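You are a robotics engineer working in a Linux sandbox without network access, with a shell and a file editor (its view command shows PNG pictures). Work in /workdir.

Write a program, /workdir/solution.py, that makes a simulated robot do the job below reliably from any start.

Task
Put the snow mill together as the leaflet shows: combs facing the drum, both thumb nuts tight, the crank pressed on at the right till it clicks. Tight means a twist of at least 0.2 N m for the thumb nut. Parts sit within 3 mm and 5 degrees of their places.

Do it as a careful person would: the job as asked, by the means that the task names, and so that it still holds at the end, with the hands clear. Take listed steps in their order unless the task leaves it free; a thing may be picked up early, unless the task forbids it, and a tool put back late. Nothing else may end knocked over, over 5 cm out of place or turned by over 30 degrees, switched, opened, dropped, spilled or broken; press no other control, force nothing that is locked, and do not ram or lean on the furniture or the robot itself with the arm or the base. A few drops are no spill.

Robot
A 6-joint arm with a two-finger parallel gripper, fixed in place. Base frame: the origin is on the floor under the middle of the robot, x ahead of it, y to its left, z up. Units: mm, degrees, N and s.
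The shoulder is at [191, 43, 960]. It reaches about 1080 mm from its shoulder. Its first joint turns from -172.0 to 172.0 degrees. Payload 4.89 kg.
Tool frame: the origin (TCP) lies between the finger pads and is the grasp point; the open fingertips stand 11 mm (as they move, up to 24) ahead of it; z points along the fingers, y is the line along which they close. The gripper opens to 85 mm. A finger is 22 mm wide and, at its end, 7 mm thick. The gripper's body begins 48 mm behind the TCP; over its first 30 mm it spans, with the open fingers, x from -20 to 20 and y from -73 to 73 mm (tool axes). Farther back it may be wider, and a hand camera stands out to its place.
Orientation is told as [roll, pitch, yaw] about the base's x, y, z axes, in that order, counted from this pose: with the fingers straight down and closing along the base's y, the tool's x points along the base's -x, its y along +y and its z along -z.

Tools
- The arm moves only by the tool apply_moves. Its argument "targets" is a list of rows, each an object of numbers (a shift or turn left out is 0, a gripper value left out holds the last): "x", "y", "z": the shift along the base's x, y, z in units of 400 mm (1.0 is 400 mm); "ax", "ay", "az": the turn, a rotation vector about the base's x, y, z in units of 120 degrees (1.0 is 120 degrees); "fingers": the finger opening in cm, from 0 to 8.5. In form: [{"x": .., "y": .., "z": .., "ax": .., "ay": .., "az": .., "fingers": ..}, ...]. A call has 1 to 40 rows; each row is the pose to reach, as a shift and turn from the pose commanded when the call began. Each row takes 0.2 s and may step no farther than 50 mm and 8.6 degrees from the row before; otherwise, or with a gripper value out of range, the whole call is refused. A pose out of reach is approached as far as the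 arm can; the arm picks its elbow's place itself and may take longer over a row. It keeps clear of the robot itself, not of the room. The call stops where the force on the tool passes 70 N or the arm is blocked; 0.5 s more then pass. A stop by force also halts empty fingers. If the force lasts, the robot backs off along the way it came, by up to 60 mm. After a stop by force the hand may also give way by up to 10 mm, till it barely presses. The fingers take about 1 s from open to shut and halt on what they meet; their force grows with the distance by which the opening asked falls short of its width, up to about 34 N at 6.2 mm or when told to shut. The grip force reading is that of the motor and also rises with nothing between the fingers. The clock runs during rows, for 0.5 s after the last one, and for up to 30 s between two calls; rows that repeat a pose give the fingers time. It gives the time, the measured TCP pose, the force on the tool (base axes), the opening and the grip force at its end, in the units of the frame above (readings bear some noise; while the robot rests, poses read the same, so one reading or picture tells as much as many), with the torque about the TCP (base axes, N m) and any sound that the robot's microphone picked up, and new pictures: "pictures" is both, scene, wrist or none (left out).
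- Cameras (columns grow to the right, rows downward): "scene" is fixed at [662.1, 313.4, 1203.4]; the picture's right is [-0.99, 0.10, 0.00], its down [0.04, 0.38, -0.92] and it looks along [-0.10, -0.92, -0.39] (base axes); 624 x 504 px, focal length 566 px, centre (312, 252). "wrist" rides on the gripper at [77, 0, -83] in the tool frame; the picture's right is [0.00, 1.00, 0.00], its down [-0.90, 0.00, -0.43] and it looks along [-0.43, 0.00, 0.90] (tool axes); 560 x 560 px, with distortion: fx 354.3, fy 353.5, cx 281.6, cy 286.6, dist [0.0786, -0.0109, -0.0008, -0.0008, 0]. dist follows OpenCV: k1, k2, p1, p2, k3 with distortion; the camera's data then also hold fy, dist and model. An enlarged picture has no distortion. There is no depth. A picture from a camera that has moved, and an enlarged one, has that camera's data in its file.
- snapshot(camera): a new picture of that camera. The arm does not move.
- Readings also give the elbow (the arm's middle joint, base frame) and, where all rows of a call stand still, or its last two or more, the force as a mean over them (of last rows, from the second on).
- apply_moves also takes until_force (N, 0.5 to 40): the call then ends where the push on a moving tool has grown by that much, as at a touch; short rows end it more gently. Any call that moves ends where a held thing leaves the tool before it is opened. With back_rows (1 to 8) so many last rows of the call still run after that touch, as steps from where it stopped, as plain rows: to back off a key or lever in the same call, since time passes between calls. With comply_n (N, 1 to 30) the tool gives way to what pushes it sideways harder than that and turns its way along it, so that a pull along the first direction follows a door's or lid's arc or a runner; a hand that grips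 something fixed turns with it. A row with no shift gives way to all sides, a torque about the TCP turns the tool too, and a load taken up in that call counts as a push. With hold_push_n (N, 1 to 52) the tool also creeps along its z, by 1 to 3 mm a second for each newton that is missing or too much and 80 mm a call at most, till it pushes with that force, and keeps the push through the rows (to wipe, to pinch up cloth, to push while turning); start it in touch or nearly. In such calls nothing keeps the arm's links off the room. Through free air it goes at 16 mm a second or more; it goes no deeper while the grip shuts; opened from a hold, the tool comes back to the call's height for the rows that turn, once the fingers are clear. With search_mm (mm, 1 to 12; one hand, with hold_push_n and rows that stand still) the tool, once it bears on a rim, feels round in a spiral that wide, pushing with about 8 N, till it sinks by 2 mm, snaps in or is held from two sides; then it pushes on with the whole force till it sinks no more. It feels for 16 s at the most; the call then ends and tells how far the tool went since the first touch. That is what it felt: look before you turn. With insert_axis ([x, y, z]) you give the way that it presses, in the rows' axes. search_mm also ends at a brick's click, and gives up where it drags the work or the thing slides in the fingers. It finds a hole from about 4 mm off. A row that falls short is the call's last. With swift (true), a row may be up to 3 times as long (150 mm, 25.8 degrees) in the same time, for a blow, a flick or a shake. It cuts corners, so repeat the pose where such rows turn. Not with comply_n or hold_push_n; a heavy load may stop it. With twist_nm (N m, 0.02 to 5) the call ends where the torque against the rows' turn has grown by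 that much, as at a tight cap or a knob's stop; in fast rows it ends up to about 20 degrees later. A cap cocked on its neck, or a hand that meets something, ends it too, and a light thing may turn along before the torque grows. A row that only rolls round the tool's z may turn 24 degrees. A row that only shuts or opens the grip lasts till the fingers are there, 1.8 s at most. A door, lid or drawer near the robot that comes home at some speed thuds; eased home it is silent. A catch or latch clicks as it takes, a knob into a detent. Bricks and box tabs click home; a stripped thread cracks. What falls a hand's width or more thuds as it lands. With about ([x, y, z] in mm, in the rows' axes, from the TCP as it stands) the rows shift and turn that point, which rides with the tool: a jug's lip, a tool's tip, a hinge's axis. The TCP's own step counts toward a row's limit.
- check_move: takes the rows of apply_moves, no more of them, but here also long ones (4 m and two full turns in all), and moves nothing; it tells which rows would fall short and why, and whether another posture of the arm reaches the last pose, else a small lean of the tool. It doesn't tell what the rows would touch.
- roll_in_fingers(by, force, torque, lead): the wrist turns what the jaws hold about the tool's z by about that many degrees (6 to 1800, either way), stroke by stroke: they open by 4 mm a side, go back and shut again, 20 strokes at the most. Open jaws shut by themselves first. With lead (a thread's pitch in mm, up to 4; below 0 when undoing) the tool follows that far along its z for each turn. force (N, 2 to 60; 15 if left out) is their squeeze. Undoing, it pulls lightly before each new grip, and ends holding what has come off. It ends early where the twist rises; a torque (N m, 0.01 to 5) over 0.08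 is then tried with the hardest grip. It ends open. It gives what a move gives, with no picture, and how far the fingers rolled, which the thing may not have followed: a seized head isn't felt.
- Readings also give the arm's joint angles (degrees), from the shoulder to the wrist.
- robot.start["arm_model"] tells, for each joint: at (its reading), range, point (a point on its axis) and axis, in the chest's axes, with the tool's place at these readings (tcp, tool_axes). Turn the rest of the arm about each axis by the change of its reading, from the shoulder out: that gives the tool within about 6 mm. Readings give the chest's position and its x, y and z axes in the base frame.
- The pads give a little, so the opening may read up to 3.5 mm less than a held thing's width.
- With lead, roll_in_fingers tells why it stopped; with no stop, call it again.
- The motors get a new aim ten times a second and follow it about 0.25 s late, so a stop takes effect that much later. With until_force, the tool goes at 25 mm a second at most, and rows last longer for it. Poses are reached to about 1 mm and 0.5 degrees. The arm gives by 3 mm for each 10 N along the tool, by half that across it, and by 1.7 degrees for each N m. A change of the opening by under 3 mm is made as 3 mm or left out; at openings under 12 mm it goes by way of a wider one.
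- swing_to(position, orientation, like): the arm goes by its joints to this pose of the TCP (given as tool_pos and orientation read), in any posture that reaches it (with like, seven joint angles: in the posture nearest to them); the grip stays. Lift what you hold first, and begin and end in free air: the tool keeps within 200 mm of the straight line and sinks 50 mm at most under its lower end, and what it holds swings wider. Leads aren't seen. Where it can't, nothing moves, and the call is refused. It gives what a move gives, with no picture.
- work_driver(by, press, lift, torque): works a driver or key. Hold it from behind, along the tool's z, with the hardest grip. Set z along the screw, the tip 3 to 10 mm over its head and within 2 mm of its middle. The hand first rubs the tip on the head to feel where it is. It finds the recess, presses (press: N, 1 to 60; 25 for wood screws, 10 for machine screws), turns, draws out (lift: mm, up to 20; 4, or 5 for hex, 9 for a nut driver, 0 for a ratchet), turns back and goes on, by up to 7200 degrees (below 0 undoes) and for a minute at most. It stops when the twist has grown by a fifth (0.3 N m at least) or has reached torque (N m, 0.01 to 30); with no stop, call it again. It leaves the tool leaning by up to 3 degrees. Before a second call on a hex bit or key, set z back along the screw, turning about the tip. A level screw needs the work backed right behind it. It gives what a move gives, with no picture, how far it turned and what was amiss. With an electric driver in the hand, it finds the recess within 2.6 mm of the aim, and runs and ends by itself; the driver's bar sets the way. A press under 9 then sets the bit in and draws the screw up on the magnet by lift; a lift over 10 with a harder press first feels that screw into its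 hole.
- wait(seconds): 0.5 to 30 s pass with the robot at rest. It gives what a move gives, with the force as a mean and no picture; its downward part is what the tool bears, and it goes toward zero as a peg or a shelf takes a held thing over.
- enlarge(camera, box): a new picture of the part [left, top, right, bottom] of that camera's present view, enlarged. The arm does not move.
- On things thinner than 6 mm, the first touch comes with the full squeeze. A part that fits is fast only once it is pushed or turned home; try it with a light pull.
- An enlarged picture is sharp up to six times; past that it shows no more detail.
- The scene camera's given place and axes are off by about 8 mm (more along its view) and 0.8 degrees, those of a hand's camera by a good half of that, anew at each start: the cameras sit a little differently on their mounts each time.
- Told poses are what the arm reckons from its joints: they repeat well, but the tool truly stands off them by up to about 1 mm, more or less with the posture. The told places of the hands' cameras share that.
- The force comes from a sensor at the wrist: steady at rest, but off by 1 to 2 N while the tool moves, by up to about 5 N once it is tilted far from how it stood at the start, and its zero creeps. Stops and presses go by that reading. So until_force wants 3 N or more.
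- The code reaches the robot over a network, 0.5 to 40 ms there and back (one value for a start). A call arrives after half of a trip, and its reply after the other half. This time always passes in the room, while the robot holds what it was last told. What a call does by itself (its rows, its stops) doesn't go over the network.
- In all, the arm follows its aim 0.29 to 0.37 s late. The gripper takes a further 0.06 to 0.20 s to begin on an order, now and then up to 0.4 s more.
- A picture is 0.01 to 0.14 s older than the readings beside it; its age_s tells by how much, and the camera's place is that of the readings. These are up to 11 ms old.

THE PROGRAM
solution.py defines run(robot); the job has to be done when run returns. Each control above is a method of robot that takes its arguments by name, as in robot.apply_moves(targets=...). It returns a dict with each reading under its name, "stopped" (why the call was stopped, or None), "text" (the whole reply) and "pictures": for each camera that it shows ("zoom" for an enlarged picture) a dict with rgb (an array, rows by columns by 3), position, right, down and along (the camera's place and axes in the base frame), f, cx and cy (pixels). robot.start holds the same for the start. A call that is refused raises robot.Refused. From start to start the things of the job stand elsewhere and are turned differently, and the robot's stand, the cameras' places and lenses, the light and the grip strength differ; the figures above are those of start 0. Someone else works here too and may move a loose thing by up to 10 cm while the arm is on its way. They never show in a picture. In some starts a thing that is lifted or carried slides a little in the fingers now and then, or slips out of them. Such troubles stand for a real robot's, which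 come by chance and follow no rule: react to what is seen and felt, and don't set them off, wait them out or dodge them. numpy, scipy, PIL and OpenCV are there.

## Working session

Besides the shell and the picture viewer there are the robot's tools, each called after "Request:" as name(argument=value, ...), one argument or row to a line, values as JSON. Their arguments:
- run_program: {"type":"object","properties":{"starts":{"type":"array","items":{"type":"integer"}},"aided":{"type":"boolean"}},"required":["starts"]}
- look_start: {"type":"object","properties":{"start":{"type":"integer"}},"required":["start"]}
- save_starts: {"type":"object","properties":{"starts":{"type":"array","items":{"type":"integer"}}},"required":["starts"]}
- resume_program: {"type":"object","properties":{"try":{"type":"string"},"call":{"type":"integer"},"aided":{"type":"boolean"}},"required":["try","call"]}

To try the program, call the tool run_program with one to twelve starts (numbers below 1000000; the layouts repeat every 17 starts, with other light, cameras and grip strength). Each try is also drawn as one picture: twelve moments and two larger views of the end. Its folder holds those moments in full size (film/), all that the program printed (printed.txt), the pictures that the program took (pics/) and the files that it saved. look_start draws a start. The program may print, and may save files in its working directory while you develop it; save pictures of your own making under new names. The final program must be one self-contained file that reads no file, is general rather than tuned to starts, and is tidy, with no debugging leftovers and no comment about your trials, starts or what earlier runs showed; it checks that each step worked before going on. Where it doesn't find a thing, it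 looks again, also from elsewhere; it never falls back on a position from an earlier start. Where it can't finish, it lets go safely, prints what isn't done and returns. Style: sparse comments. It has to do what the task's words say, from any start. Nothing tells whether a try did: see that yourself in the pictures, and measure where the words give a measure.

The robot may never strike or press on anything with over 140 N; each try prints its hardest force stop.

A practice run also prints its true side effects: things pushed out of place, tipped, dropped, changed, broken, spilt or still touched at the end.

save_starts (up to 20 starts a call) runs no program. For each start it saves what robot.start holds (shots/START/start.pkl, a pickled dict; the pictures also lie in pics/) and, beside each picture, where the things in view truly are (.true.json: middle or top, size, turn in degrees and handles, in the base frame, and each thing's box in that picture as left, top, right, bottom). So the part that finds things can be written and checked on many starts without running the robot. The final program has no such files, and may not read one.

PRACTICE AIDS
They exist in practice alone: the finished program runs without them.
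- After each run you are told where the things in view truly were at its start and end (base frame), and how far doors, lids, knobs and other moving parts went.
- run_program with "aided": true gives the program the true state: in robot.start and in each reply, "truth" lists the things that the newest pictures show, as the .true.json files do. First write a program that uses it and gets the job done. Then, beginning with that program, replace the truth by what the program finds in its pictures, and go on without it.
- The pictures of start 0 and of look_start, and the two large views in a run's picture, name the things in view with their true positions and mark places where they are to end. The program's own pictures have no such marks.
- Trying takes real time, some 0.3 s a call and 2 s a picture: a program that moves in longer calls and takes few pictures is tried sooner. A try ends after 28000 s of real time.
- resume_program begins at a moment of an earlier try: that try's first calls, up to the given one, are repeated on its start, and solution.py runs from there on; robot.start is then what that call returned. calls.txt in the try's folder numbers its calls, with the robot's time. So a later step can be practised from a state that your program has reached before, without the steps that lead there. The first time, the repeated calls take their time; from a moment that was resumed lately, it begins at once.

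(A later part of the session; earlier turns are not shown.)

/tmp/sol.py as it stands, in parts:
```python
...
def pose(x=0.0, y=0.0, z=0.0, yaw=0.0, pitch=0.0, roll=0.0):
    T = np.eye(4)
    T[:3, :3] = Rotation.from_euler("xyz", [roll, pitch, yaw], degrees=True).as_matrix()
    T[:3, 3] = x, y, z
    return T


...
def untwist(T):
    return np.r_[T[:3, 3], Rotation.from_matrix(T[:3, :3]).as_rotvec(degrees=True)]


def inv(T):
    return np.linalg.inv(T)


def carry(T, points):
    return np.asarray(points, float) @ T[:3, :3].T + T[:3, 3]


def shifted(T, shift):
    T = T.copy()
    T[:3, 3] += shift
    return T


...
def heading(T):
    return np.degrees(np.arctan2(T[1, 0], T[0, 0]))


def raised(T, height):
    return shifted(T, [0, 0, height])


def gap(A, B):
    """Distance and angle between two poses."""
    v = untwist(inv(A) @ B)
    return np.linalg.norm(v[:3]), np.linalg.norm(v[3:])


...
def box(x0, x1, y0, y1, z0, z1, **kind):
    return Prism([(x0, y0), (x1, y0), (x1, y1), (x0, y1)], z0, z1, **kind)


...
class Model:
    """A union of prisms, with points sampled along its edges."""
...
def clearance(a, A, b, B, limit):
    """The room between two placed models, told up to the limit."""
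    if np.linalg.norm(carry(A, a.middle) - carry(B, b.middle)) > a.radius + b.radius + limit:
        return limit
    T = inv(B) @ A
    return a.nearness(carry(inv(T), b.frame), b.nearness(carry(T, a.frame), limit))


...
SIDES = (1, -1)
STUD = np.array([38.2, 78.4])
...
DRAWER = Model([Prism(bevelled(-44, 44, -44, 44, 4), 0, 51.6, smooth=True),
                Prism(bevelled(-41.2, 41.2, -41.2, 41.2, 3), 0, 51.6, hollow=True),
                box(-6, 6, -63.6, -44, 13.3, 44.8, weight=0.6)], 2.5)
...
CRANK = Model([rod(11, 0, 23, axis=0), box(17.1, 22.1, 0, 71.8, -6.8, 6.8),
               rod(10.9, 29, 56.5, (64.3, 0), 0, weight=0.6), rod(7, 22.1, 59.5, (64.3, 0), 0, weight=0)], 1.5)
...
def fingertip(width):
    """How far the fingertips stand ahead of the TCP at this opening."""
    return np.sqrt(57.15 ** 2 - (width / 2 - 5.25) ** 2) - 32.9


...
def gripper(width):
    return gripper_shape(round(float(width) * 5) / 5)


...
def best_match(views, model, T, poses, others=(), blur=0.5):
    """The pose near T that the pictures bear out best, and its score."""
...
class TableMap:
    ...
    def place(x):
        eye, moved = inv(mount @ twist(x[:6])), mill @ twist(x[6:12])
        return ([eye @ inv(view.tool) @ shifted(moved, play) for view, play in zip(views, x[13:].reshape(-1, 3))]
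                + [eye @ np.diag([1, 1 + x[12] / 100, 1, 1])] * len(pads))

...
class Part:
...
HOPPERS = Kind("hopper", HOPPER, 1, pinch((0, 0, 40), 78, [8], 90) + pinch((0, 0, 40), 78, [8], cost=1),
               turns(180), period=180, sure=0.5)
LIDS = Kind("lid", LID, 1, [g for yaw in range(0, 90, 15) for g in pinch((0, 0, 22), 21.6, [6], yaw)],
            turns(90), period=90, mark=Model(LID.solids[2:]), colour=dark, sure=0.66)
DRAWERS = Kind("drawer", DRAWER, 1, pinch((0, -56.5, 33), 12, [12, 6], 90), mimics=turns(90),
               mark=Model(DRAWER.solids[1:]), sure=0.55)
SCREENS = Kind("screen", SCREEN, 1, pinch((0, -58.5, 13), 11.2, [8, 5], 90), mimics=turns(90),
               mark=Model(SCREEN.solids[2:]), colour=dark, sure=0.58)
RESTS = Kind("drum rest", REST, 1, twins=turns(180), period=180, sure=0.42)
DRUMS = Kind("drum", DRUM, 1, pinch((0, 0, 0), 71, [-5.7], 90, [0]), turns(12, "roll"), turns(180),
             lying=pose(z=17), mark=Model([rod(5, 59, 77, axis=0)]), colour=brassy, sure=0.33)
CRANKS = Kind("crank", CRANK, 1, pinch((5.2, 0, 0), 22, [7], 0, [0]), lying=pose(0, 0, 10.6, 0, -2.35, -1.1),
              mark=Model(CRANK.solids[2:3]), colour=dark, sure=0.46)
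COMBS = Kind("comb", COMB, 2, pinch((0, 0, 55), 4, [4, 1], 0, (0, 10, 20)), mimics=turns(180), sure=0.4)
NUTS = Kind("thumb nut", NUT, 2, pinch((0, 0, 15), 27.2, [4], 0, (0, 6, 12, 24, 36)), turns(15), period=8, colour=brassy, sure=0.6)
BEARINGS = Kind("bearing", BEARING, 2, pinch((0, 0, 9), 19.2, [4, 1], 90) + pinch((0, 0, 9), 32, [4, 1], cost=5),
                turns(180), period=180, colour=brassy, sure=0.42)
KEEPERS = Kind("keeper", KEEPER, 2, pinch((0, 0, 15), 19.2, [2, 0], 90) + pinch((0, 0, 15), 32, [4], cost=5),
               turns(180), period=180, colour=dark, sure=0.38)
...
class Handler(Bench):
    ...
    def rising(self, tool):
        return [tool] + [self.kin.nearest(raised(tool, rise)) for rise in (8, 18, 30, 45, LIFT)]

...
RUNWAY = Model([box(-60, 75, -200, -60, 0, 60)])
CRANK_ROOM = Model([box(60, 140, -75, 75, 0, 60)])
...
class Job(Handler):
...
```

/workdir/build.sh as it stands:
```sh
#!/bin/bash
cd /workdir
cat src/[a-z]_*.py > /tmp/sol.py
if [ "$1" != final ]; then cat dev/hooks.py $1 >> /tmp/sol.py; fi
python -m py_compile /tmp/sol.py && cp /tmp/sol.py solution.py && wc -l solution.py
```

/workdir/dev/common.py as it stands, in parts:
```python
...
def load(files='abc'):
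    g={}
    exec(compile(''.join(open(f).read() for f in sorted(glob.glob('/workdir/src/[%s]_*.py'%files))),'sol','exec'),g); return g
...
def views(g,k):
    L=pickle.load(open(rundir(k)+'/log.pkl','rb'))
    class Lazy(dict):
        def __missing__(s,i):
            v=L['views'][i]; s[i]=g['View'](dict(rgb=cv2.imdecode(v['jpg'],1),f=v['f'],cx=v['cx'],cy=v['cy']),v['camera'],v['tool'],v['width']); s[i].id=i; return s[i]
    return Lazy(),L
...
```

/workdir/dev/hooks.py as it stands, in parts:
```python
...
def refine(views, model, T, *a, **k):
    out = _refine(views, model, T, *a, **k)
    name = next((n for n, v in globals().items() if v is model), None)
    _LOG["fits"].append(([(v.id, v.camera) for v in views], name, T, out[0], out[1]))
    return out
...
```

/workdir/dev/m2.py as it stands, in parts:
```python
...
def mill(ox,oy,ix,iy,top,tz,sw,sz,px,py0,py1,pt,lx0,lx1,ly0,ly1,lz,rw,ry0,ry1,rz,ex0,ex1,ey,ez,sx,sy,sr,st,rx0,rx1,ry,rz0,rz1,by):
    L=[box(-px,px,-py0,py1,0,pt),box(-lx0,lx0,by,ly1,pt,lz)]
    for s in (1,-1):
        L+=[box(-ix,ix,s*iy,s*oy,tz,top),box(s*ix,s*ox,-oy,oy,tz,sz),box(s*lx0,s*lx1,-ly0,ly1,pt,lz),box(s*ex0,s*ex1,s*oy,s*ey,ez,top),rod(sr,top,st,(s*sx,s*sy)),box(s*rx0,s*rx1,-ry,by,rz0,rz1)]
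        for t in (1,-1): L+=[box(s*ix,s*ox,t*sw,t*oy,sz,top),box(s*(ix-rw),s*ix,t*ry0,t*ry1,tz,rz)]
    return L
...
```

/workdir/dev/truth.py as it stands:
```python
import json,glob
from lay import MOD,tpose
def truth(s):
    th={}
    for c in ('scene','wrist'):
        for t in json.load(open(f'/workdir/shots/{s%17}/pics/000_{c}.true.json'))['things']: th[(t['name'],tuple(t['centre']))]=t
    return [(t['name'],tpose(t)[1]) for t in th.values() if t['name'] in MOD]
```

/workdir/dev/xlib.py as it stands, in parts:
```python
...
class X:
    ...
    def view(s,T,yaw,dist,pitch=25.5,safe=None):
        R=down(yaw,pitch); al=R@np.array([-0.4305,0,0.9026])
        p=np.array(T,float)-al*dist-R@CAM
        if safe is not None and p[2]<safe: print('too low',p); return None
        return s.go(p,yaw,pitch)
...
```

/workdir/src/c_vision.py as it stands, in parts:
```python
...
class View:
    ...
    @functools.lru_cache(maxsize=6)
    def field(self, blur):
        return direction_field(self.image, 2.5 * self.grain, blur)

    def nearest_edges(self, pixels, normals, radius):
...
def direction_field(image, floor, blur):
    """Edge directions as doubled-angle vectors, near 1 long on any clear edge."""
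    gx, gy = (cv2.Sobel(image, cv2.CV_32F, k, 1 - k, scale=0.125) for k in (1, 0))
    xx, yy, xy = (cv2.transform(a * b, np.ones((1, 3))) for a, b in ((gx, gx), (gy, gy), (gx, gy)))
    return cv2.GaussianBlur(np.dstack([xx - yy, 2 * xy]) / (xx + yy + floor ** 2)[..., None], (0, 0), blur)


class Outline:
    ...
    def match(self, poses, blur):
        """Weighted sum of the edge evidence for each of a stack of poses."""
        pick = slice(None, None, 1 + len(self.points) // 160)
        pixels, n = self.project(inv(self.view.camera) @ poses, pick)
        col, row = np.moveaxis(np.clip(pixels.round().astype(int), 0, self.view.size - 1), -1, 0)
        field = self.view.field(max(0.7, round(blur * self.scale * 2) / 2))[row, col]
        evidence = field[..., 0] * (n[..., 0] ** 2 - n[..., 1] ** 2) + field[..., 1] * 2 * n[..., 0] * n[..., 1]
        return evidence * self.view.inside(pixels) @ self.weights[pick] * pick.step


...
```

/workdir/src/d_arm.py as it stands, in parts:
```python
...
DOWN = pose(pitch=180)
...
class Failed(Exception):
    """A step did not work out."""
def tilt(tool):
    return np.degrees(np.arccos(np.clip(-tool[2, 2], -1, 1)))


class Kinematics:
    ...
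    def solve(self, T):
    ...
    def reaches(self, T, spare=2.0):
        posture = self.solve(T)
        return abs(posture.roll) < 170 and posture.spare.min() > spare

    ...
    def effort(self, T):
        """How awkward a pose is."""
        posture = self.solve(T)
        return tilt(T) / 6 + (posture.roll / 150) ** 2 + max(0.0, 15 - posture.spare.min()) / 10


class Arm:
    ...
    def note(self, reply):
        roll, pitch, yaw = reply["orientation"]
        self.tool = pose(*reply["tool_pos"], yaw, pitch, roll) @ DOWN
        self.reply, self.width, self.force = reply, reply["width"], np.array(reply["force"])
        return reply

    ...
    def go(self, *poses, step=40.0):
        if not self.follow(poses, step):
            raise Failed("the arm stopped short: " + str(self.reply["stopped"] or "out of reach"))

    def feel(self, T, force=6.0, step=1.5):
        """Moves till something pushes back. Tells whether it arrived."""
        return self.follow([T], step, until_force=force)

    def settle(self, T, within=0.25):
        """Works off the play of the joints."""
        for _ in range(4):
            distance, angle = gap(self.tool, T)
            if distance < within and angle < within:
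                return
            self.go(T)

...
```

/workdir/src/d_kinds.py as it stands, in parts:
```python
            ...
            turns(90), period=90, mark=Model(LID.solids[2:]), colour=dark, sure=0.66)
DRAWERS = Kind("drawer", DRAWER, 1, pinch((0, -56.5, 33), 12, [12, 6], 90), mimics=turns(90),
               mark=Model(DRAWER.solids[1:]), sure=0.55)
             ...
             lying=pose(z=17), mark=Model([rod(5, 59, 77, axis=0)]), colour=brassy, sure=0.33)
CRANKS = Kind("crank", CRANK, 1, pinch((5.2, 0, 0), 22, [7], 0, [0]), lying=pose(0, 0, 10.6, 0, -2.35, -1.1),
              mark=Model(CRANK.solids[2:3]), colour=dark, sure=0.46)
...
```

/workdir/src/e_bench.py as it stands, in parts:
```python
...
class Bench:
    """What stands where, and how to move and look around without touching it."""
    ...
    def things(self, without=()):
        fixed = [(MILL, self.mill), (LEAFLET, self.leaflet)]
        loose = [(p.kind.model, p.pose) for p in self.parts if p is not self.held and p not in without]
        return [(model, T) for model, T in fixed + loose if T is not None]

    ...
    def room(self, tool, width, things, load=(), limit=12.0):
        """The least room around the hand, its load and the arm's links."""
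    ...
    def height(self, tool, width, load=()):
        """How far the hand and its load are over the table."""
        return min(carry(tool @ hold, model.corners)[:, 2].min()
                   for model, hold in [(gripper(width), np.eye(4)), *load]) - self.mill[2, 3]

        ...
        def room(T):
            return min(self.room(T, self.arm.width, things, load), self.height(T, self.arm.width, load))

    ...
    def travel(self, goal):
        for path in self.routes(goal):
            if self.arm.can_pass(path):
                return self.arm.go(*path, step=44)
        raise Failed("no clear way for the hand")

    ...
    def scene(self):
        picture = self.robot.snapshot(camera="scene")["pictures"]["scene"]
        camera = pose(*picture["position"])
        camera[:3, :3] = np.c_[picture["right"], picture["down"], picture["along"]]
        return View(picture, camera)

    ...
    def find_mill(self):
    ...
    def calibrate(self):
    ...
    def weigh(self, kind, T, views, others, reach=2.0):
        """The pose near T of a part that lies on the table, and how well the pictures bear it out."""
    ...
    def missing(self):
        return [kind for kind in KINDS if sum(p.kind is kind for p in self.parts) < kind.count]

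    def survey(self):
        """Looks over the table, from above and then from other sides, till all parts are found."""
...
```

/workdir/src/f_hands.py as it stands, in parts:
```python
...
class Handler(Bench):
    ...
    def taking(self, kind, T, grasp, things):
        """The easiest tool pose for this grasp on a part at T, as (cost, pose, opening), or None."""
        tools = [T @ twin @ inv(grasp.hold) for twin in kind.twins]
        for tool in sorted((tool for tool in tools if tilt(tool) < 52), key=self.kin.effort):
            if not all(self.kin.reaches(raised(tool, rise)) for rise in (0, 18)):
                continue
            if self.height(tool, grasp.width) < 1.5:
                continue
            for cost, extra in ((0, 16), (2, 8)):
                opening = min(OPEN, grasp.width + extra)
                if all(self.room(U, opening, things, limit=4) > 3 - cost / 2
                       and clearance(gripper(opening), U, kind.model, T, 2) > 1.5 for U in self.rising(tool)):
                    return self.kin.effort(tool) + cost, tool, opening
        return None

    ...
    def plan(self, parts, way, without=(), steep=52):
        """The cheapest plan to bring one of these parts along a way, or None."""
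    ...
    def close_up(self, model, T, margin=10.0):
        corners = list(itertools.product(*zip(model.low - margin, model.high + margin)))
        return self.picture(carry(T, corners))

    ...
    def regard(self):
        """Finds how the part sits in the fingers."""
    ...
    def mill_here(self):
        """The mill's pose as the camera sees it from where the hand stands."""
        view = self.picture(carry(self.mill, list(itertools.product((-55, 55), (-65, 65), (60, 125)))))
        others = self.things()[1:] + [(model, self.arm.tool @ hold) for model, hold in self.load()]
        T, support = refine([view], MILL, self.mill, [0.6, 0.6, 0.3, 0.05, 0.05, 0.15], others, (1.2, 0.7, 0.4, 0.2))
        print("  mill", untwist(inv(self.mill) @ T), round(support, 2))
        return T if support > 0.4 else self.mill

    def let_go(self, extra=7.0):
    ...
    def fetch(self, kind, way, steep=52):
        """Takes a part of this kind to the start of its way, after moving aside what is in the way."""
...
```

View /workdir/v/t.png

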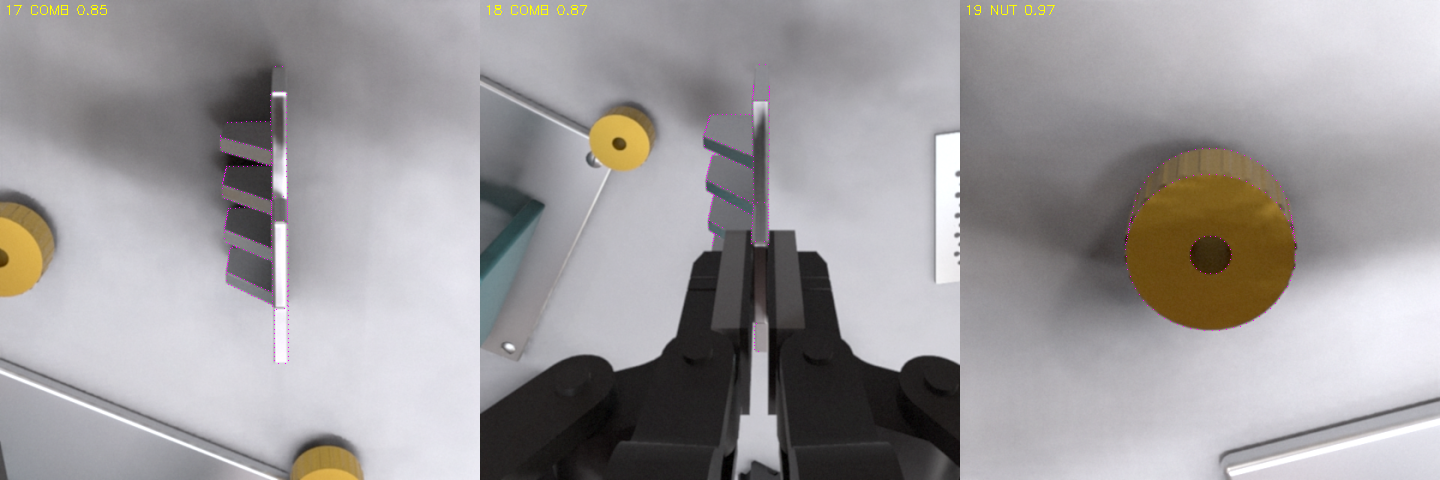

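```bash
cd /workdir && python - <<'E'
p='src/c_vision.py'; s=open(p).read()
s=s.replace('''    def field(self, blur):
        return direction_field(self.image, 2.5 * self.grain, blur)
''','''    def field(self, shrink, blur):
        small = cv2.resize(self.image, None, fx=1 / shrink, fy=1 / shrink, interpolation=cv2.INTER_AREA)
        if shrink > 1:
            small = cv2.GaussianBlur(small, (0, 0), 0.7)
        return cv2.resize(direction_field(small, 2.5 * self.grain, blur), tuple(self.size))
''')
s=s.replace('''        field = self.view.field(max(0.7, round(blur * self.scale * 2) / 2))[row, col]
''','''        shrink = max(1, round(self.scale / 2.2))
        field = self.view.field(shrink, max(0.7, round(blur * self.scale / shrink * 2) / 2))[row, col]
''')
open(p,'w').write(s)
E
cd dev; python - <<'E'
from common import *
g=load('abcde'); globals().update(g)
V,L=views(g,'014_start0')
print(V[19].size,V[12].size,V[12].f)
for i,k in ((19,NUTS),(17,COMBS)):
    T=max([f for f in L['fits'] if f[0] and f[0][0][0]==i],key=lambda f:f[4])[3]
    print(Bench.weigh(None,k,T,[V[i]],[],4)[1], Bench.weigh(None,k,T@pose(yaw=180),[V[i]],[],4)[1],Bench.weigh(None,k,T@pose(10,5),[V[i]],[],4)[1])
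E
cat > fake.py <<'E'
# geometry-only stand-in for the robot
from common import *
g=load('a-z'); globals().update(g)
from truth import truth
mills=pickle.load(open('/workdir/dev/mills.pkl','rb'))
NAMES={'snow screen':SCREENS,'snow drawer':DRAWERS,'brass bearing':BEARINGS,'bearing keeper':KEEPERS,'steel comb':COMBS,'toothed drum':DRUMS,'mill hopper':HOPPERS,'hopper lid':LIDS,'thumb nut':NUTS,'mill crank':CRANKS,'drum rest':RESTS}
LEAF={4:(-42,167,2.3),1:(0,209,0),0:(-7,201,-1),2:(-100,137,-8),3:(-58,198,-1),6:(0,209,0),7:(-68,209,0),12:(14,194,-1.5),13:(-101,147,3),15:(72,164,3.7)}
def make(s):
    class R: start=pickle.load(open(f'/workdir/shots/{s}/start.pkl','rb'))
    j=Job(R); j.mill=mills[s].copy(); j.mill[2,3]=740
    j.mill=pose(*j.mill[:3,3],heading(j.mill))
    x,y,a=LEAF.get(s,(0,209,0)); j.leaflet=j.mill@pose(x,y,0,a)
    for n,T in truth(s):
        k=NAMES[n]
        if k is CRANKS: T=shifted(T,[0,0,-10.6])@k.lying
        if not any(p.kind is k and gap(p.pose,T)[0]<5 for p in j.parts): j.parts.append(Part(k,T))
    if not any(p.kind is RESTS for p in j.parts):
        for p in list(j.parts):
            if p.kind is DRUMS: j.parts.append(Part(RESTS,raised(p.pose,-33)))
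    j.ground=cv2.convexHull(np.float32([carry(inv(j.mill),p.pose[:3,3])[:2] for p in j.parts]))
    j.reserved=[(RUNWAY,j.mill),(CRANK_ROOM,j.mill)]
    return j
E
python - <<'E'
from fake import *
for s in range(17): print(s,[k.name for k in make(s).missing()],end='; ')
j=make(1); p=[p for p in j.parts if p.kind is DRAWERS][0]; print(untwist(inv(j.mill)@p.pose))
for gr in DRAWERS.grasps[:14]:
    tool=p.pose@inv(gr.hold); th=j.things([p])
    print(round(tilt(tool)),j.kin.solve(tool).roll,j.kin.solve(tool).spare,[round(j.room(U,28,th),1) for U in j.rising(tool)],[round(clearance(gripper(28),U,DRAWER,p.pose,5),1) for U in j.rising(tool)])
E
```

```text
[560 560] [560 560] 462.2
0.8120216372733342 0.8120216372733275 0.067635040498419
0.6344393155494905 0.29734145113732113 0.3637984465213329
0 []; 1 []; 2 []; 3 []; 4 []; 5 []; 6 []; 7 []; 8 []; 9 []; 10 []; 11 []; 12 []; 13 []; 14 []; 15 []; 16 []; [-47.33 102.91   0.     0.     0.   171.1 ]
0 164.9232858506086 [ 46.98 595.02 708.14] [12.0, 12.0, 12.0, 12.0, 12.0, 12.0] [np.float64(1.5), np.float64(1.5), np.float64(1.5), np.float64(2.8), 5, 5]
36 165.127894590213 [181.62 460.37 518.13] [np.float64(-12.1), np.float64(-10.4), np.float64(-7.0), np.float64(-0.6), np.float64(5.5), 12.0] [np.float64(-10.1), np.float64(-4.9), np.float64(-1.2), np.float64(4.4), 5, 5]
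24 167.64281728681294 [-66.41 708.4  853.34] [np.float64(-0.4), 12.0, 12.0, 12.0, 12.0, 12.0] [np.float64(-1.1), np.float64(-24.4), np.float64(-14.4), np.float64(-2.4), 5, 5]
12 164.28927926573564 [ 99.89 542.1  638.1 ] [12.0, 12.0, 12.0, 12.0, 12.0, 12.0] [np.float64(-2.3), np.float64(-1.0), np.float64(1.1), np.float64(3.2), 5, 5]
12 166.0792274951789 [ -9.38 651.37 780.97] [np.float64(8.9), 12.0, 12.0, 12.0, 12.0, 12.0] [np.float64(-0.1), np.float64(-12.7), np.float64(-10.3), np.float64(-0.8), 5, 5]
24 164.30987943341876 [146.04 495.95 573.86] [np.float64(4.0), np.float64(5.6), np.float64(5.6), np.float64(8.9), 12.0, 12.0] [np.float64(-5.0), np.float64(-2.4), np.float64(0.2), np.float64(4.0), 5, 5]
36 169.5188883219728 [-121.85  763.84  921.95] [np.float64(-7.3), np.float64(-9.3), np.float64(-9.8), np.float64(-10.9), np.float64(-12.1), np.float64(-5.9)] [np.float64(-1.5), np.float64(-2.1), 5, 5, 5, 5]
0 -15.076714149391375 [ 46.98 595.02 708.14] [12.0, 12.0, 12.0, 12.0, 12.0, 12.0] [np.float64(1.5), np.float64(1.5), np.float64(1.5), np.float64(2.8), 5, 5]
36 -10.48111167802719 [-121.85  763.84  921.95] [np.float64(-7.3), np.float64(-9.3), np.float64(-9.8), np.float64(-10.9), np.float64(-12.1), np.float64(-5.9)] [np.float64(-1.5), np.float64(-2.1), 5, 5, 5, 5]
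24 -15.690120566581255 [146.04 495.95 573.86] [np.float64(-10.9), np.float64(-10.9), np.float64(-10.3), np.float64(-5.5), np.float64(5.6), 12.0] [np.float64(-5.0), np.float64(-2.4), np.float64(0.2), np.float64(4.0), 5, 5]
12 -13.920772504821093 [ -9.38 651.37 780.97] [12.0, 12.0, 12.0, 12.0, 12.0, 12.0] [np.float64(-0.1), np.float64(-12.7), np.float64(-10.3), np.float64(-0.8), 5, 5]
12 -15.71072073426439 [ 99.89 542.1  638.1 ] [np.float64(-0.6), np.float64(2.2), np.float64(6.0), 12.0, 12.0, 12.0] [np.float64(-2.3), np.float64(-1.0), np.float64(1.1), np.float64(3.2), 5, 5]
24 -12.357182713187065 [-66.41 708.4  853.34] [12.0, 12.0, 12.0, 12.0, 12.0, 12.0] [np.float64(-1.1), np.float64(-24.4), np.float64(-14.4), np.float64(-2.4), 5, 5]
36 -14.872105409786995 [181.62 460.37 518.13] [np.float64(-12.1), np.float64(-9.1), np.float64(-9.8), np.float64(-9.5), np.float64(-8.7), np.float64(6.5)] [np.float64(-10.1), np.float64(-4.9), np.float64(-1.2), np.float64(4.4), 5, 5]
```

```bash
cd /workdir && sed -i 's/pinch((0, -56.5, 33), 12/pinch((0, -57.5, 33), 12/; s/pinch((5.2, 0, 0), 22, \[7\], 0, \[0\])/pinch((4.6, 0, 0), 22, [7], 0, [0])[1:]/' src/d_kinds.py && sed -i 's/kind.model, T, 2) > 1.5 for U/kind.model, T, 2) > 1 for U/' src/f_hands.py && cat > src/g_job.py <<'E'


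# ---------------------------------------------------------------- the job

RUNWAY = Model([box(-60, 75, -200, -60, 0, 60)])
CRANK_ROOM = Model([box(60, 140, -75, 75, 0, 60)])
TIPS = np.array([(x, y, fingertip(0) - z) for x, z in ((-11, 2.7), (-8.5, 0), (8.5, 0), (11, 2.7)) for y in (-6.6, 6.6)])
NUDGES = [(0, 0)] + [(r * np.cos(a), r * np.sin(a))
                     for r in (0.6, 1.2) for a in np.radians([0, 180, 90, 270, 45, 225, 135, 315])]


class Job(Handler):
    def aim(self, mill, T):
        return mill @ T @ inv(self.hold)

    def pusher(self, part, home, point, direction, run_up):
        """The tool poses at the start and the end of a push that ends on this point of the mill's frame."""
        options, others = [], self.things([part])
        for side, lean, yaw in itertools.product(range(0, 360, 45), (0, 15, 25, 35, 45), range(0, 360, 90)):
            turned = pose(yaw=side) @ pose(pitch=lean) @ pose(yaw=yaw - side) @ DOWN
            tips = carry(turned, TIPS)
            lead = tips[tips @ direction > (tips @ direction).max() - 0.5].mean(0)
            start, near, end = (self.mill @ shifted(turned, point - back * direction - lead) for back in (run_up, 3, 0))
            if self.kin.reaches(start) and self.kin.reaches(end):
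                options.append((self.kin.effort(end), start, near, end))
        for _, start, near, end in sorted(options, key=lambda o: o[0]):
            if (self.room(end, 0, others, limit=3) > 2 and self.height(end, 0) > 5
                    and self.room(near, 0, [(part.kind.model, self.mill @ home)], limit=3) > 1.5
                    and all(self.room(T, 0, self.things(), limit=3) > 2 for T in self.rising(start))):
                return start, end
        raise Failed(f"no room to push the {part.kind.name}")

    def push(self, part, home, point, direction, run_up, force, overrun=3.0):
        """Pushes a part home with the shut fingertips."""
        arm, direction = self.arm, np.array(direction, float)
        start, end = self.pusher(part, home, np.array(point, float), direction, run_up)
        along = self.mill[:3, :3] @ direction
        arm.grip(0)
        self.travel(start)
        if arm.feel(shifted(end, -7 * along), force, 3):
            arm.feel(shifted(end, overrun * along), force, 0.7)
        print("  push", round(tilt(end)), (arm.tool - end)[:3, 3] @ along, arm.force)
        part.pose = self.mill @ home
        arm.go(start, step=15)
        arm.go(*self.rising(start)[3:])

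    def confirm(self, part, seat):
        """Looks whether the part sits in its place."""
        model = part.kind.model
        view, T = self.close_up(model, self.mill @ seat), self.mill @ seat
        others = self.things([part])
        U, support = refine([view], model, T, [1.5, 1.5, 2, 1, 1, 1.5], others)
        print("  confirm", part.kind.name, untwist(inv(T) @ U), round(support, 2),
              round(best_match([view], model, U, U[None], others)[1], 2))
        part.pose, part.seated = T, True

    def slide_in(self, kind, way, home, handle):
        arm, part = self.arm, self.fetch(kind, way)
        if not arm.follow([self.aim(self.mill, T) for T in way[1:-1]], 5, until_force=6):
            raise Failed(f"the {kind.name} met something on its way")
        self.regard()
        mill = self.mill_here()
        arm.settle(self.aim(mill, way[-2]))
        if not arm.feel(self.aim(mill, way[-1]), 6, 2):
            raise Failed(f"the {kind.name} does not slide in")
        print("  slid", arm.force)
        self.let_go()
        self.push(part, home, carry(home, handle), (0, 1, 0), home[1, 3] - way[-1][1, 3] + 8, 6)
        self.confirm(part, home)

    def lower(self, mill, seat, entry, end):
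        """Lowers the held part to a height over its seat; on the rim, it feels round for the opening."""
        arm = self.arm
        for nudge in NUDGES:
            above, inside, near, last = (self.aim(mill, shifted(seat, (*nudge, rise)))
                                         for rise in (entry + 2.5, max(entry - 6, end + 3), end + 3, end))
            arm.settle(above)
            if arm.feel(inside, 4, 0.7) and arm.feel(near, 6, 2):
                arm.feel(last, 4, 0.6)
            left = (arm.tool - last)[2, 3]
            print("  lower", np.array(nudge), round(left + end, 1), mill[:3, :3].T @ arm.force)
            if left < 3:
                return
        raise Failed(f"the {self.held.kind.name} does not go in")

    def drop_in(self, kind, seat, entry, end=-1.0, top=0.0):
        part = self.fetch(kind, [raised(seat, max(entry, top) + 8), raised(seat, max(end, 0.5))])
        self.lower(self.mill_here(), seat, entry, end)
        self.let_go(5)
        self.confirm(part, seat)

    def screw_on(self, seat):
        arm, part = self.arm, self.fetch(NUTS, [raised(seat, 20), raised(seat, 0.5)], steep=8)
        mill = self.mill_here()
        arm.settle(self.aim(mill, raised(seat, 14)))
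        arm.feel(self.aim(mill, raised(seat, 5)), 3, 0.5)
        for _ in range(4):
            print("  nut", untwist(inv(mill @ seat) @ arm.tool @ self.hold), arm.force)
            reply = arm.note(self.robot.roll_in_fingers(by=1800, force=15, torque=0.3, lead=1.0))
            print(reply["text"][:500])
            if "twist" in reply["text"]:
                break
        print("  nut", untwist(inv(mill @ seat) @ arm.tool @ self.hold), arm.force)
        self.let_go(3)
        self.confirm(part, seat)

    def press_on(self):
        arm, home = self.arm, pose(58, 0, 100)
        part = self.fetch(CRANKS, [pose(86, 0, 100), pose(64.5, 0, 100)])
        mill = self.mill_here()
        for y, z in NUDGES:
            arm.settle(self.aim(mill, pose(80, y, 100 + z)))
            arm.feel(self.aim(mill, pose(64.5, y, 100 + z)), 5, 0.7)
            at = untwist(inv(mill) @ arm.tool @ self.hold)
            print("  crank", y, z, at, mill[:3, :3].T @ arm.force)
            if at[0] < 73:
                break
        self.let_go(8)
        self.close_up(CRANK, part.pose)
        self.scene()

    def steps(self):
        yield self.slide_in, DRAWERS, [pose(24, -112, 90), pose(24, -112, 45), pose(0, -112, 30), pose(0, -112, 7.5),
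                                       pose(0, -58, 7.5)], pose(0, 0.5, 5.8), (0, -63.6, 30)
        yield self.slide_in, SCREENS, [pose(26, -100, 90), pose(26, -100, 78), pose(0, -100, 74), pose(0, -97, 66.9),
                                       pose(0, -54, 66.9)], pose(0, 0.2, 66.4), (0, -68.5, 9)
        for s in SIDES:
            yield self.drop_in, BEARINGS, pose(s * 46.2, 0, 84), 36
        for s in SIDES:
            yield self.drop_in, COMBS, pose(yaw=90 + 90 * s) @ pose(0, -31.2, 69.5), 50.5
        yield self.drop_in, DRUMS, pose(0, 0, 100), 25, -1.0, 45
        for s in SIDES:
            yield self.drop_in, KEEPERS, pose(s * 46.2, 0, 100), 20, 5.0
        yield self.drop_in, HOPPERS, pose(0, 0, 120), 14.6
        for s in SIDES:
            yield self.screw_on, pose(*s * STUD, 123.4)
        yield self.press_on,
        yield self.drop_in, LIDS, pose(0, 0, 161.3), 8.4


def run(robot):
    job = Job(robot)
    job.find_mill()
    job.calibrate()
    job.survey()
    job.ground = cv2.convexHull(np.float32([carry(inv(job.mill), p.pose[:3, 3])[:2] for p in job.parts]))
    job.reserved = [(RUNWAY, job.mill), (CRANK_ROOM, job.mill)]
    for step, *arguments in job.steps():
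        step(*arguments)
E
cat >> dev/fake.py <<'E'
def stub(j):
    a=j.arm
    def follow(poses,step=40,**k):
        for T in poses: assert j.kin.reaches(T,0),('unreachable',j.kin.solve(T).spare,j.kin.solve(T).roll)
        a.tool=poses[-1]; return True
    def grip(w):
        a.width=w
        if w==0 and getattr(j,'want',None): a.width=j.want; j.want=None
    a.follow=follow; a.grip=grip; a.can_pass=lambda p:True; a.rest=lambda *x:None
    j.close_up=lambda *x:None; j.locate=lambda *x:True; j.regard=lambda:None; j.mill_here=lambda:j.mill; j.scene=lambda:None
    pick=j.pick
    def p2(plan): j.want=plan.grasp.width; pick(plan)
    j.pick=p2
    def confirm(part,seat): part.pose,part.seated=j.mill@seat,True
    j.confirm=confirm
    class Rb:
        def roll_in_fingers(s,**k): return {'text':'twist'}
    j.robot=Rb(); a.note=lambda r:r
    a.tool=shifted(DOWN,carry(j.mill,[0,-100,300])); a.width=85
    return j
if __name__=='__main__':
    import io,contextlib,traceback
    for s in map(int,sys.argv[1:]):
        j=stub(make(s)); t=time.time(); out=io.StringIO()
        with contextlib.redirect_stdout(out):
            try:
                for step,*args in j.steps(): step(*args)
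            except Exception as e: print('FAIL',repr(e),[f.name for f in traceback.extract_tb(e.__traceback__)])
        print(s,round(time.time()-t),'s;','; '.join(l[:200 if 'FAIL' in l else 34].replace('fetch ','') for l in out.getvalue().splitlines() if l[0]!=' ' and l!='twist'))
E
cd dev; python - <<'E'
from common import *
g=load('abcde'); globals().update(g)
print([inv(x.hold)[:3,0] for x in CRANKS.grasps])
E
(python fake.py 0 1 2 3 4 5 6 7 8 > /tmp/a.txt & python fake.py 9 10 11 12 13 14 15 16 >/tmp/b.txt; wait); cat /tmp/a.txt /tmp/b.txt
```

```text
[array([ 1., -0., -0.])]
0 9 s; park comb [-126.5  -143.75    0.  ; park thumb nut [-120.    0.    0. ; drawer 0.0 0 28; screen 0.1 0 27.2; bearing 0.3 0 35.2; park bearing [-140.   80.    0.   ; bearing 0.0 0 35.2; comb 0.3 0 20; comb 0.6 0 20; drum 0.0 0 85.0; keeper 0.3 0 35.2; keeper 0.3 0 35.2; hopper 0.1 0 85.0; thumb nut 0.1 0 43.2; thumb nut 4.5 6 35.2; crank 1.0 3 38; lid 0.0 0 37.6
1 6 s; drawer 0.9 0 28; screen 0.5 0 27.2; bearing 0.1 0 35.2; bearing 4.3 12 35.2; comb 0.7 0 20; comb 0.2 0 20; drum 0.2 0 85.0; keeper 0.2 0 35.2; keeper 0.3 0 35.2; hopper 0.2 0 85.0; thumb nut 0.0 0 43.2; thumb nut 2.0 6 43.2; crank 1.2 3 38; lid 0.0 0 37.6
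2 6 s; park thumb nut [-140. -100.    0. ; park thumb nut [ 140. -160.    0. ; drawer 1.0 0 28; screen 0.3 0 27.2; bearing 0.3 0 35.2; bearing 2.0 0 27.2; comb 0.5 0 20; comb 0.4 0 20; drum 0.1 0 85.0; keeper 0.4 0 35.2; keeper 0.4 0 35.2; hopper 0.2 0 85.0; thumb nut 0.0 0 43.2; thumb nut 0.0 0 43.2; FAIL Failed('the crank cannot be moved aside') ['<module>', 'press_on', 'fetch', 'park']
3 6 s; drawer 0.2 0 28; screen 0.0 0 27.2; bearing 0.0 0 35.2; bearing 0.0 0 35.2; comb 0.5 0 20; comb 0.4 0 20; drum 0.1 0 85.0; keeper 0.0 0 35.2; keeper 0.0 0 35.2; hopper 0.3 0 85.0; thumb nut 0.0 0 43.2; thumb nut 2.0 0 35.2; FAIL Failed('the crank cannot be moved aside') ['<module>', 'press_on', 'fetch', 'park']
4 6 s; park thumb nut [-120. -220.    0. ; drawer 0.0 0 28; screen 0.0 0 27.2; bearing 0.0 0 35.2; bearing 0.1 0 35.2; comb 0.7 0 20; comb 0.4 0 20; drum 0.1 0 85.0; keeper 1.1 0 35.2; keeper 4.2 12 35.2; hopper 9.3 24 85.0; park thumb nut [-140. -140.    0. ; park thumb nut [-140. -140.    0. ; park thumb nut [-140. -140.    0. ; park thumb nut [-140. -140.    0. ; park thumb nut [-140. -140.    0. ; park thumb nut [-140. -140.    0. ; park thumb nut [-140. -140.    0. ; park thumb nut [-140. -140.    0. ; FAIL Failed('no way to bring the thumb nut to the mill') ['<module>', 'screw_on', 'fetch']
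5 467 s; park thumb nut [-180.  -20.    0. ; park bearing [-120. -200.    0.   ; drawer 0.3 0 28; screen 1.1 0 27.2; bearing 0.0 0 35.2; bearing 4.0 12 35.2; comb 0.7 0 20; comb 0.4 0 20; drum 0.1 0 85.0; keeper 0.0 0 35.2; keeper 0.1 0 35.2; hopper 0.0 0 85.0; thumb nut 0.0 0 43.2; FAIL Failed('the thumb nut cannot be moved aside') ['<module>', 'screw_on', 'fetch', 'park']
6 6 s; park comb [-163.75   -6.5     0.  ; park thumb nut [-40. 120.   0.   0; drawer 1.0 0 28; screen 0.8 0 27.2; bearing 0.1 0 35.2; bearing 0.2 0 35.2; comb 0.3 0 20; comb 0.5 0 20; drum 0.0 0 85.0; keeper 0.3 0 35.2; keeper 0.8 0 35.2; hopper 0.0 0 85.0; thumb nut 0.0 0 43.2; thumb nut 2.1 0 35.2; FAIL Failed('the crank cannot be moved aside') ['<module>', 'press_on', 'fetch', 'park']
7 8 s; park thumb nut [-160. -200.    0. ; park comb [  92.5 -180.     0.    ; park thumb nut [180. -20.   0.   0; drawer 0.4 0 28; screen 0.5 0 27.2; bearing 0.4 0 35.2; park comb [-160.   -47.5    0.    ; bearing 0.0 0 35.2; comb 0.3 0 20; comb 0.5 0 20; drum 0.1 0 85.0; keeper 0.2 0 35.2; keeper 0.3 0 35.2; hopper 5.0 12 85.0; thumb nut 0.0 0 43.2; thumb nut 0.0 0 43.2; crank 1.0 3 38; lid 0.0 0 37.6
8 6 s; park bearing [ -60. -240.    0.   ; park thumb nut [-120. -220.    0. ; drawer 0.3 0 28; screen 1.1 0 27.2; bearing 0.2 0 35.2; bearing 0.2 0 35.2; comb 0.4 0 20; comb 0.4 0 20; drum 0.1 0 85.0; keeper 0.2 0 35.2; keeper 4.0 12 35.2; hopper 0.1 0 85.0; thumb nut 0.0 0 43.2; thumb nut 0.0 0 43.2; FAIL Failed('the crank cannot be moved aside') ['<module>', 'press_on', 'fetch', 'park']
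9 8 s; park thumb nut [-120.   20.    0. ; drawer 0.7 0 28; screen 0.9 0 27.2; bearing 0.1 0 35.2; bearing 9.6 24 35.2; comb 0.2 0 20; comb 0.4 0 20; drum 0.2 0 85.0; keeper 0.1 0 35.2; park keeper [-140.  -60.    0.    ; FAIL Failed('no clear way for the hand') ['<module>', 'drop_in', 'fetch', 'park', 'set_down', 'travel']
10 2 s; FAIL Failed('the drawer cannot be moved aside') ['<module>', 'slide_in', 'fetch', 'park']
11 6 s; park thumb nut [180. -60.   0.   0; drawer 0.5 0 28; screen 0.4 0 27.2; bearing 2.2 0 27.2; park comb [-206.5  -143.75    0.  ; bearing 0.1 0 35.2; comb 0.3 0 20; comb 0.4 0 20; drum 0.1 0 85.0; keeper 0.0 0 35.2; keeper 0.1 0 35.2; hopper 0.1 0 85.0; thumb nut 0.0 0 43.2; thumb nut 0.0 0 43.2; crank 1.0 3 38; lid 0.0 0 37.6
12 7 s; park thumb nut [-140. -160.    0. ; park comb [220.  -52.5   0.    0. ; drawer 0.7 0 28; screen 1.3 0 27.2; bearing 0.0 0 35.2; bearing 0.0 0 35.2; comb 0.5 0 20; comb 0.5 0 20; drum 0.0 0 85.0; keeper 4.1 12 35.2; park keeper [-140.  -20.    0.    ; keeper 0.0 0 35.2; hopper 0.0 0 85.0; thumb nut 2.0 6 43.2; thumb nut 0.0 0 43.2; crank 0.9 3 38; lid 0.0 0 37.6
13 7 s; park thumb nut [ 140. -180.    0. ; park comb [-193.5  -116.25    0.  ; drawer 0.3 0 28; screen 0.3 0 27.2; bearing 0.3 0 35.2; bearing 0.3 0 35.2; comb 0.3 0 20; comb 0.3 0 20; drum 0.1 0 85.0; keeper 0.0 0 35.2; keeper 0.0 0 35.2; hopper 0.2 0 85.0; thumb nut 0.0 0 43.2; thumb nut 2.1 6 43.2; crank 1.0 3 38; lid 0.0 0 37.6
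14 6 s; park comb [-112.5 -140.     0.    ; park thumb nut [-160.   20.    0. ; drawer 1.1 0 28; screen 1.1 0 27.2; bearing 0.2 0 35.2; bearing 0.2 0 35.2; comb 0.3 0 20; comb 0.2 0 20; drum 0.2 0 85.0; keeper 0.0 0 35.2; keeper 9.5 24 35.2; hopper 0.2 0 85.0; thumb nut 0.0 0 43.2; thumb nut 0.0 0 43.2; crank 1.0 3 38; lid 0.0 0 37.6
15 9 s; park thumb nut [-140.  -80.    0. ; park thumb nut [-140.   60.    0. ; drawer 0.3 0 28; screen 0.5 0 27.2; bearing 0.2 0 35.2; bearing 0.2 0 35.2; comb 0.1 0 20; comb 1.0 0 20; drum 0.4 0 85.0; keeper 0.5 0 35.2; park keeper [-180.    0.    0.    ; keeper 0.2 0 35.2; hopper 0.3 0 85.0; thumb nut 0.0 0 43.2; thumb nut 0.0 0 43.2; crank 0.6 3 38; lid 0.0 0 37.6
16 39 s; park thumb nut [-160. -100.    0. ; drawer 0.6 0 28; screen 0.0 0 27.2; bearing 0.0 0 35.2; FAIL Failed('the bearing cannot be moved aside') ['<module>', 'drop_in', 'fetch', 'park']
```

```bash
cd /workdir && ./build.sh
```

```text
1450 solution.py
```

Request:
run_program(
  starts=[0,1],
)

```text
start 0: the program ran to its end; ended at 194 s after 142 calls; force stops 0; side effects: sm drawer is still touched; picture: runs/015_start0/film.png
truly, at the start (base frame, mm): snow screen middle [646.0, -267.0, 751.0], turned -97.0 degrees; snow drawer middle [756.0, -569.0, 766.0], turned -155.0 degrees; brass bearing middle [670.0, -425.0, 748.0], turned -57.0 degrees; bearing keeper middle [739.0, -391.0, 750.0], turned 155.0 degrees; steel comb middle [457.0, -439.0, 770.0], turned 162.0 degrees; brass bearing middle [676.0, -683.0, 748.0], turned 47.0 degrees; bearing keeper middle [837.0, -455.0, 750.0], turned 129.0 degrees; steel comb middle [359.0, -514.0, 770.0], turned 154.0 degrees; toothed drum middle [255.0, -593.0, 773.0], turned 123.0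 degrees; mill hopper middle [502.0, -763.0, 765.0], turned -126.0 degrees; hopper lid middle [327.0, -705.0, 756.0], turned -121.0 degrees; thumb nut middle [569.0, -450.0, 749.0], turned -160.0 degrees; thumb nut middle [446.0, -519.0, 749.0], turned 1.0 degrees; mill crank middle [422.0, -620.0, 751.0], turned -125.0 degrees; drum rest middle [262.0, -587.0, 757.0], turned -147.0 degrees
truly, at the end (base frame, mm): snow screen middle [646.0, -267.0, 751.0], turned -97.0 degrees; snow drawer middle [509.0, -495.0, 778.0], turned -135.0 degrees; brass bearing middle [670.0, -425.0, 748.0], turned -57.0 degrees; bearing keeper middle [739.0, -391.0, 750.0], turned 155.0 degrees; steel comb middle [577.0, -392.0, 770.0], turned 165.0 degrees; brass bearing middle [676.0, -683.0, 748.0], turned 47.0 degrees; bearing keeper middle [837.0, -455.0, 750.0], turned 129.0 degrees; steel comb middle [359.0, -514.0, 770.0], turned 154.0 degrees; toothed drum middle [255.0, -593.0, 773.0], turned 123.0 degrees; mill hopper middle [502.0, -763.0, 765.0], turned -126.0 degrees; hopper lid middle [327.0, -705.0, 756.0], turned -121.0 degrees; thumb nut middle [569.0, -450.0, 749.0], turned -160.0 degrees; mill crank middle [422.0, -620.0, 751.0], turned -125.0 degrees; drum rest middle [262.0, -587.0, 757.0], turned -147.0 degrees
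mb [0.6  0.54 0.37 0.37 0.36] 0.60 [  -2. -191.] 0.54 [ 119. -208.] 
  search thumb nut [0.88 0.81 0.48 0.43 0.34] 0.88 [  62. -143.] 0.81 [ -74. -104.] 
  search bearing [0.62 0.61 0.57 0.37 0.35] 0.62 [ 15. 136.] 0.57 [-163.  -50.] 
  search keeper [0.68 0.54 0.53 0.47 0.43] 0.68 [-235.  -25.] 0.54 [-260.   89.] 
park comb [-126.5  -143.75    0.      0.      0.    -60.  ] 0.18309238166277425
  locate comb 0.63 [ 0.21 -0.35 -0.11 -0.01 -0.    0.04]
  grip comb 4.1 4 [0.3 0.  0.3]
  regard [0.67 0.6 ] [-0.15 -0.09 -0.09 -0.11 -0.52 -0.2 ] [-0.6  -0.22 -1.17]
   ~ 113.8 {'stopped': "stopped in row 10: the force on the tool changed by as much as was asked; the commanded pose now lies on the row's line, as far along as the tool got", 'stopped in row 10': "the force on the tool changed by as much as was asked; the commanded pose now lies on the row's line, as far along as the tool got"}
park thumb nut [240. -20.   0.   0.   0.   0.] 0.05448280148413147
  locate thumb nut 0.81 [ 0.17 -0.24 -0.13 -0.   -0.01  3.95]
  grip thumb nut 26.4 27.2 [-0.2 -0.3  0.4]
  regard [0.65 0.59] [-0.68 -0.09  0.04 -0.02  0.13  0.01] [ 0.44  0.28 -0.4 ]
   ~ 150.4 {'stopped': "stopped in row 9: the force on the tool changed by as much as was asked; the commanded pose now lies on the row's line, as far along as the tool got", 'stopped in row 9': "the force on the tool changed by as much as was asked; the commanded pose now lies on the row's line, as far along as the tool got"}
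fetch drawer 0.1 0 28
  locate drawer 0.68 [-0.21 -0.   -0.18  0.01 -0.    0.34]
  grip drawer 12.1 12 [-0.1 -0.1  0.1]
  regard [0.27 0.33] [-5.73  0.1   5.03 -0.15  0.65 -0.14] [ 0.06  0.03 -0.07]
  regard [0.4  0.37] [ 0.09 -0.04  0.18  0.   -0.07 -0.11] [-0.15 -0.04 -0.23]
  mill [-0.  0.  0. -0.  0.  0.] 0.0
   ~ 194.5 {'stopped': "stopped in row 9: the force on the tool changed by as much as was asked; the commanded pose now lies on the row's line, as far along as the tool got", 'stopped in row 9': "the force on the tool changed by as much as was asked; the commanded pose now lies on the row's line, as far along as the tool got"}
   ! the drawer does not slide in
Traceback (most recent call last):
  File "solution.py", line 1425, in run
    _run(robot)
    ~~~~^^^^^^^
  File "solution.py", line 1402, in run
    step(*arguments)
    ~~~~^^^^^^^^^^^^
  File "solution.py", line 1318, in slide_in
    raise Failed(f"the {kind.name} does not slide in")
<run_path>.Failed: the drawer does not slide in

cpu 23

start 1: the program ran to its end; ended at 134 s after 98 calls; force stops 0; side effects: none; picture: runs/015_start1/film.png
truly, at the start (base frame, mm): snow screen middle [353.0, -430.0, 751.0], turned 109.0 degrees; snow drawer middle [492.0, -709.0, 766.0], turned 38.0 degrees; brass bearing middle [490.0, -468.0, 748.0], turned 45.0 degrees; bearing keeper middle [564.0, -632.0, 750.0], turned -43.0 degrees; steel comb middle [239.0, -531.0, 770.0], turned -124.0 degrees; brass bearing middle [256.0, -703.0, 748.0], turned -77.0 degrees; bearing keeper middle [588.0, -495.0, 750.0], turned 91.0 degrees; steel comb middle [154.0, -601.0, 770.0], turned -131.0 degrees; toothed drum middle [27.0, -672.0, 773.0], turned 128.0 degrees; mill hopper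 middle [269.0, -848.0, 765.0], turned -50.0 degrees; hopper lid middle [84.0, -767.0, 756.0], turned 151.0 degrees; thumb nut middle [453.0, -577.0, 749.0], turned -179.0 degrees; thumb nut middle [419.0, -517.0, 749.0], turned 113.0 degrees; mill crank middle [165.0, -684.0, 751.0], turned -137.0 degrees; drum rest middle [33.0, -666.0, 757.0], turned -142.0 degrees
truly, at the end (base frame, mm): snow screen middle [353.0, -430.0, 751.0], turned 109.0 degrees; snow drawer middle [492.0, -709.0, 766.0], turned 38.0 degrees; brass bearing middle [490.0, -468.0, 748.0], turned 45.0 degrees; bearing keeper middle [564.0, -632.0, 750.0], turned -43.0 degrees; steel comb middle [194.0, -774.0, 770.0], turned -135.0 degrees; brass bearing middle [256.0, -703.0, 748.0], turned -77.0 degrees; bearing keeper middle [588.0, -495.0, 750.0], turned 91.0 degrees; steel comb middle [154.0, -601.0, 770.0], turned -131.0 degrees; toothed drum middle [27.0, -672.0, 773.0], turned 128.0 degrees; mill hopper middle [269.0, -848.0, 765.0], turned -50.0 degrees; hopper lid middle [84.0, -767.0, 756.0], turned 151.0 degrees; thumb nut middle [453.0, -577.0, 749.0], turned -179.0 degrees; thumb nut middle [419.0, -517.0, 749.0], turned 113.0 degrees; mill crank middle [165.0, -684.0, 751.0], turned -137.0 degrees; leaflet middle [593.0, -862.0, 873.0], turned -135.0 degrees
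CAL [ 378.09 -647.17  739.19    0.04    0.03 -135.04] [-0.1   0.52 -1.06  0.04 -0.05  0.03] 0.7887398800232035
  search hopper [0.77 0.77 0.36 0.29 0.29] 0.77 [220.  66.] 
  search lid [0.94 0.33 0.26 0.24 0.22] 0.94 [ 293. -123.] 
  search drawer [0.66 0.61 0.56 0.56 0.55] 0.66 [-36. 125.] 
  search screen [0.87 0.51 0.5  0.49 0.35] 0.87 [-136. -171.] 
  search drum rest [0.51 0.22 0.22 0.22 0.21] 0.51 [ 258. -230.] 
  search drum [0.43 0.25 0.21 0.17 0.09] 0.43 [ 267. -231.] 
  search crank [0.56 0.56 0.46 0.26 0.21] 0.56 [ 176. -124.] 
  search comb [0.58 0.53 0.53 0.46 0.46] 0.58 [  17. -180.] 0.53 [ 126. -191.] 
  search thumb nut [0.89 0.88 0.32 0.14 0.14] 0.89 [-102.    4.] 0.88 [-120.  -63.] 
  search bearing [0.62 0.6  0.59 0.26 0.23] 0.62 [127. -47.] 0.60 [-205.  -48.] 
  search keeper [0.58 0.57 0.49 0.27 0.24] 0.58 [-142.  121.] 0.49 [-256.   42.] 
park comb [220.  -47.5   0.    0.    0.    0. ] 0.16414573575433317
  locate comb 0.64 [-0.81  0.3   0.   -0.01 -0.   -0.19]
  grip comb 3.9 4 [-0.1 -0.3  0.4]
  regard [0.59 0.51] [ 0.09 -0.09 -0.11  0.03 -0.34  0.03] [-0.06 -0.14 -1.46]
   ~ 121.9 {'stopped': "stopped in row 9: the force on the tool changed by as much as was asked; the commanded pose now lies on the row's line, as far along as the tool got", 'stopped in row 9': "the force on the tool changed by as much as was asked; the commanded pose now lies on the row's line, as far along as the tool got"}
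fetch drawer 1.0 0 28
  locate drawer 0.61 [   0.42    0.44    0.42    0.     -0.01 -179.96]
   ! the drawer lies otherwise than thought
Traceback (most recent call last):
  File "solution.py", line 1425, in run
    _run(robot)
    ~~~~^^^^^^^
  File "solution.py", line 1402, in run
    step(*arguments)
    ~~~~^^^^^^^^^^^^
  File "solution.py", line 1311, in slide_in
    arm, part = self.arm, self.fetch(kind, way)
                          ~~~~~~~~~~^^^^^^^^^^^
  File "solution.py", line 1234, in fetch
    self.pick(plan)
    ~~~~~~~~~^^^^^^
  File "solution.py", line 1144, in pick
    raise Failed(f"the {kind.name} lies otherwise than thought")
<run_path>.Failed: the drawer lies otherwise than thought

cpu 21
```

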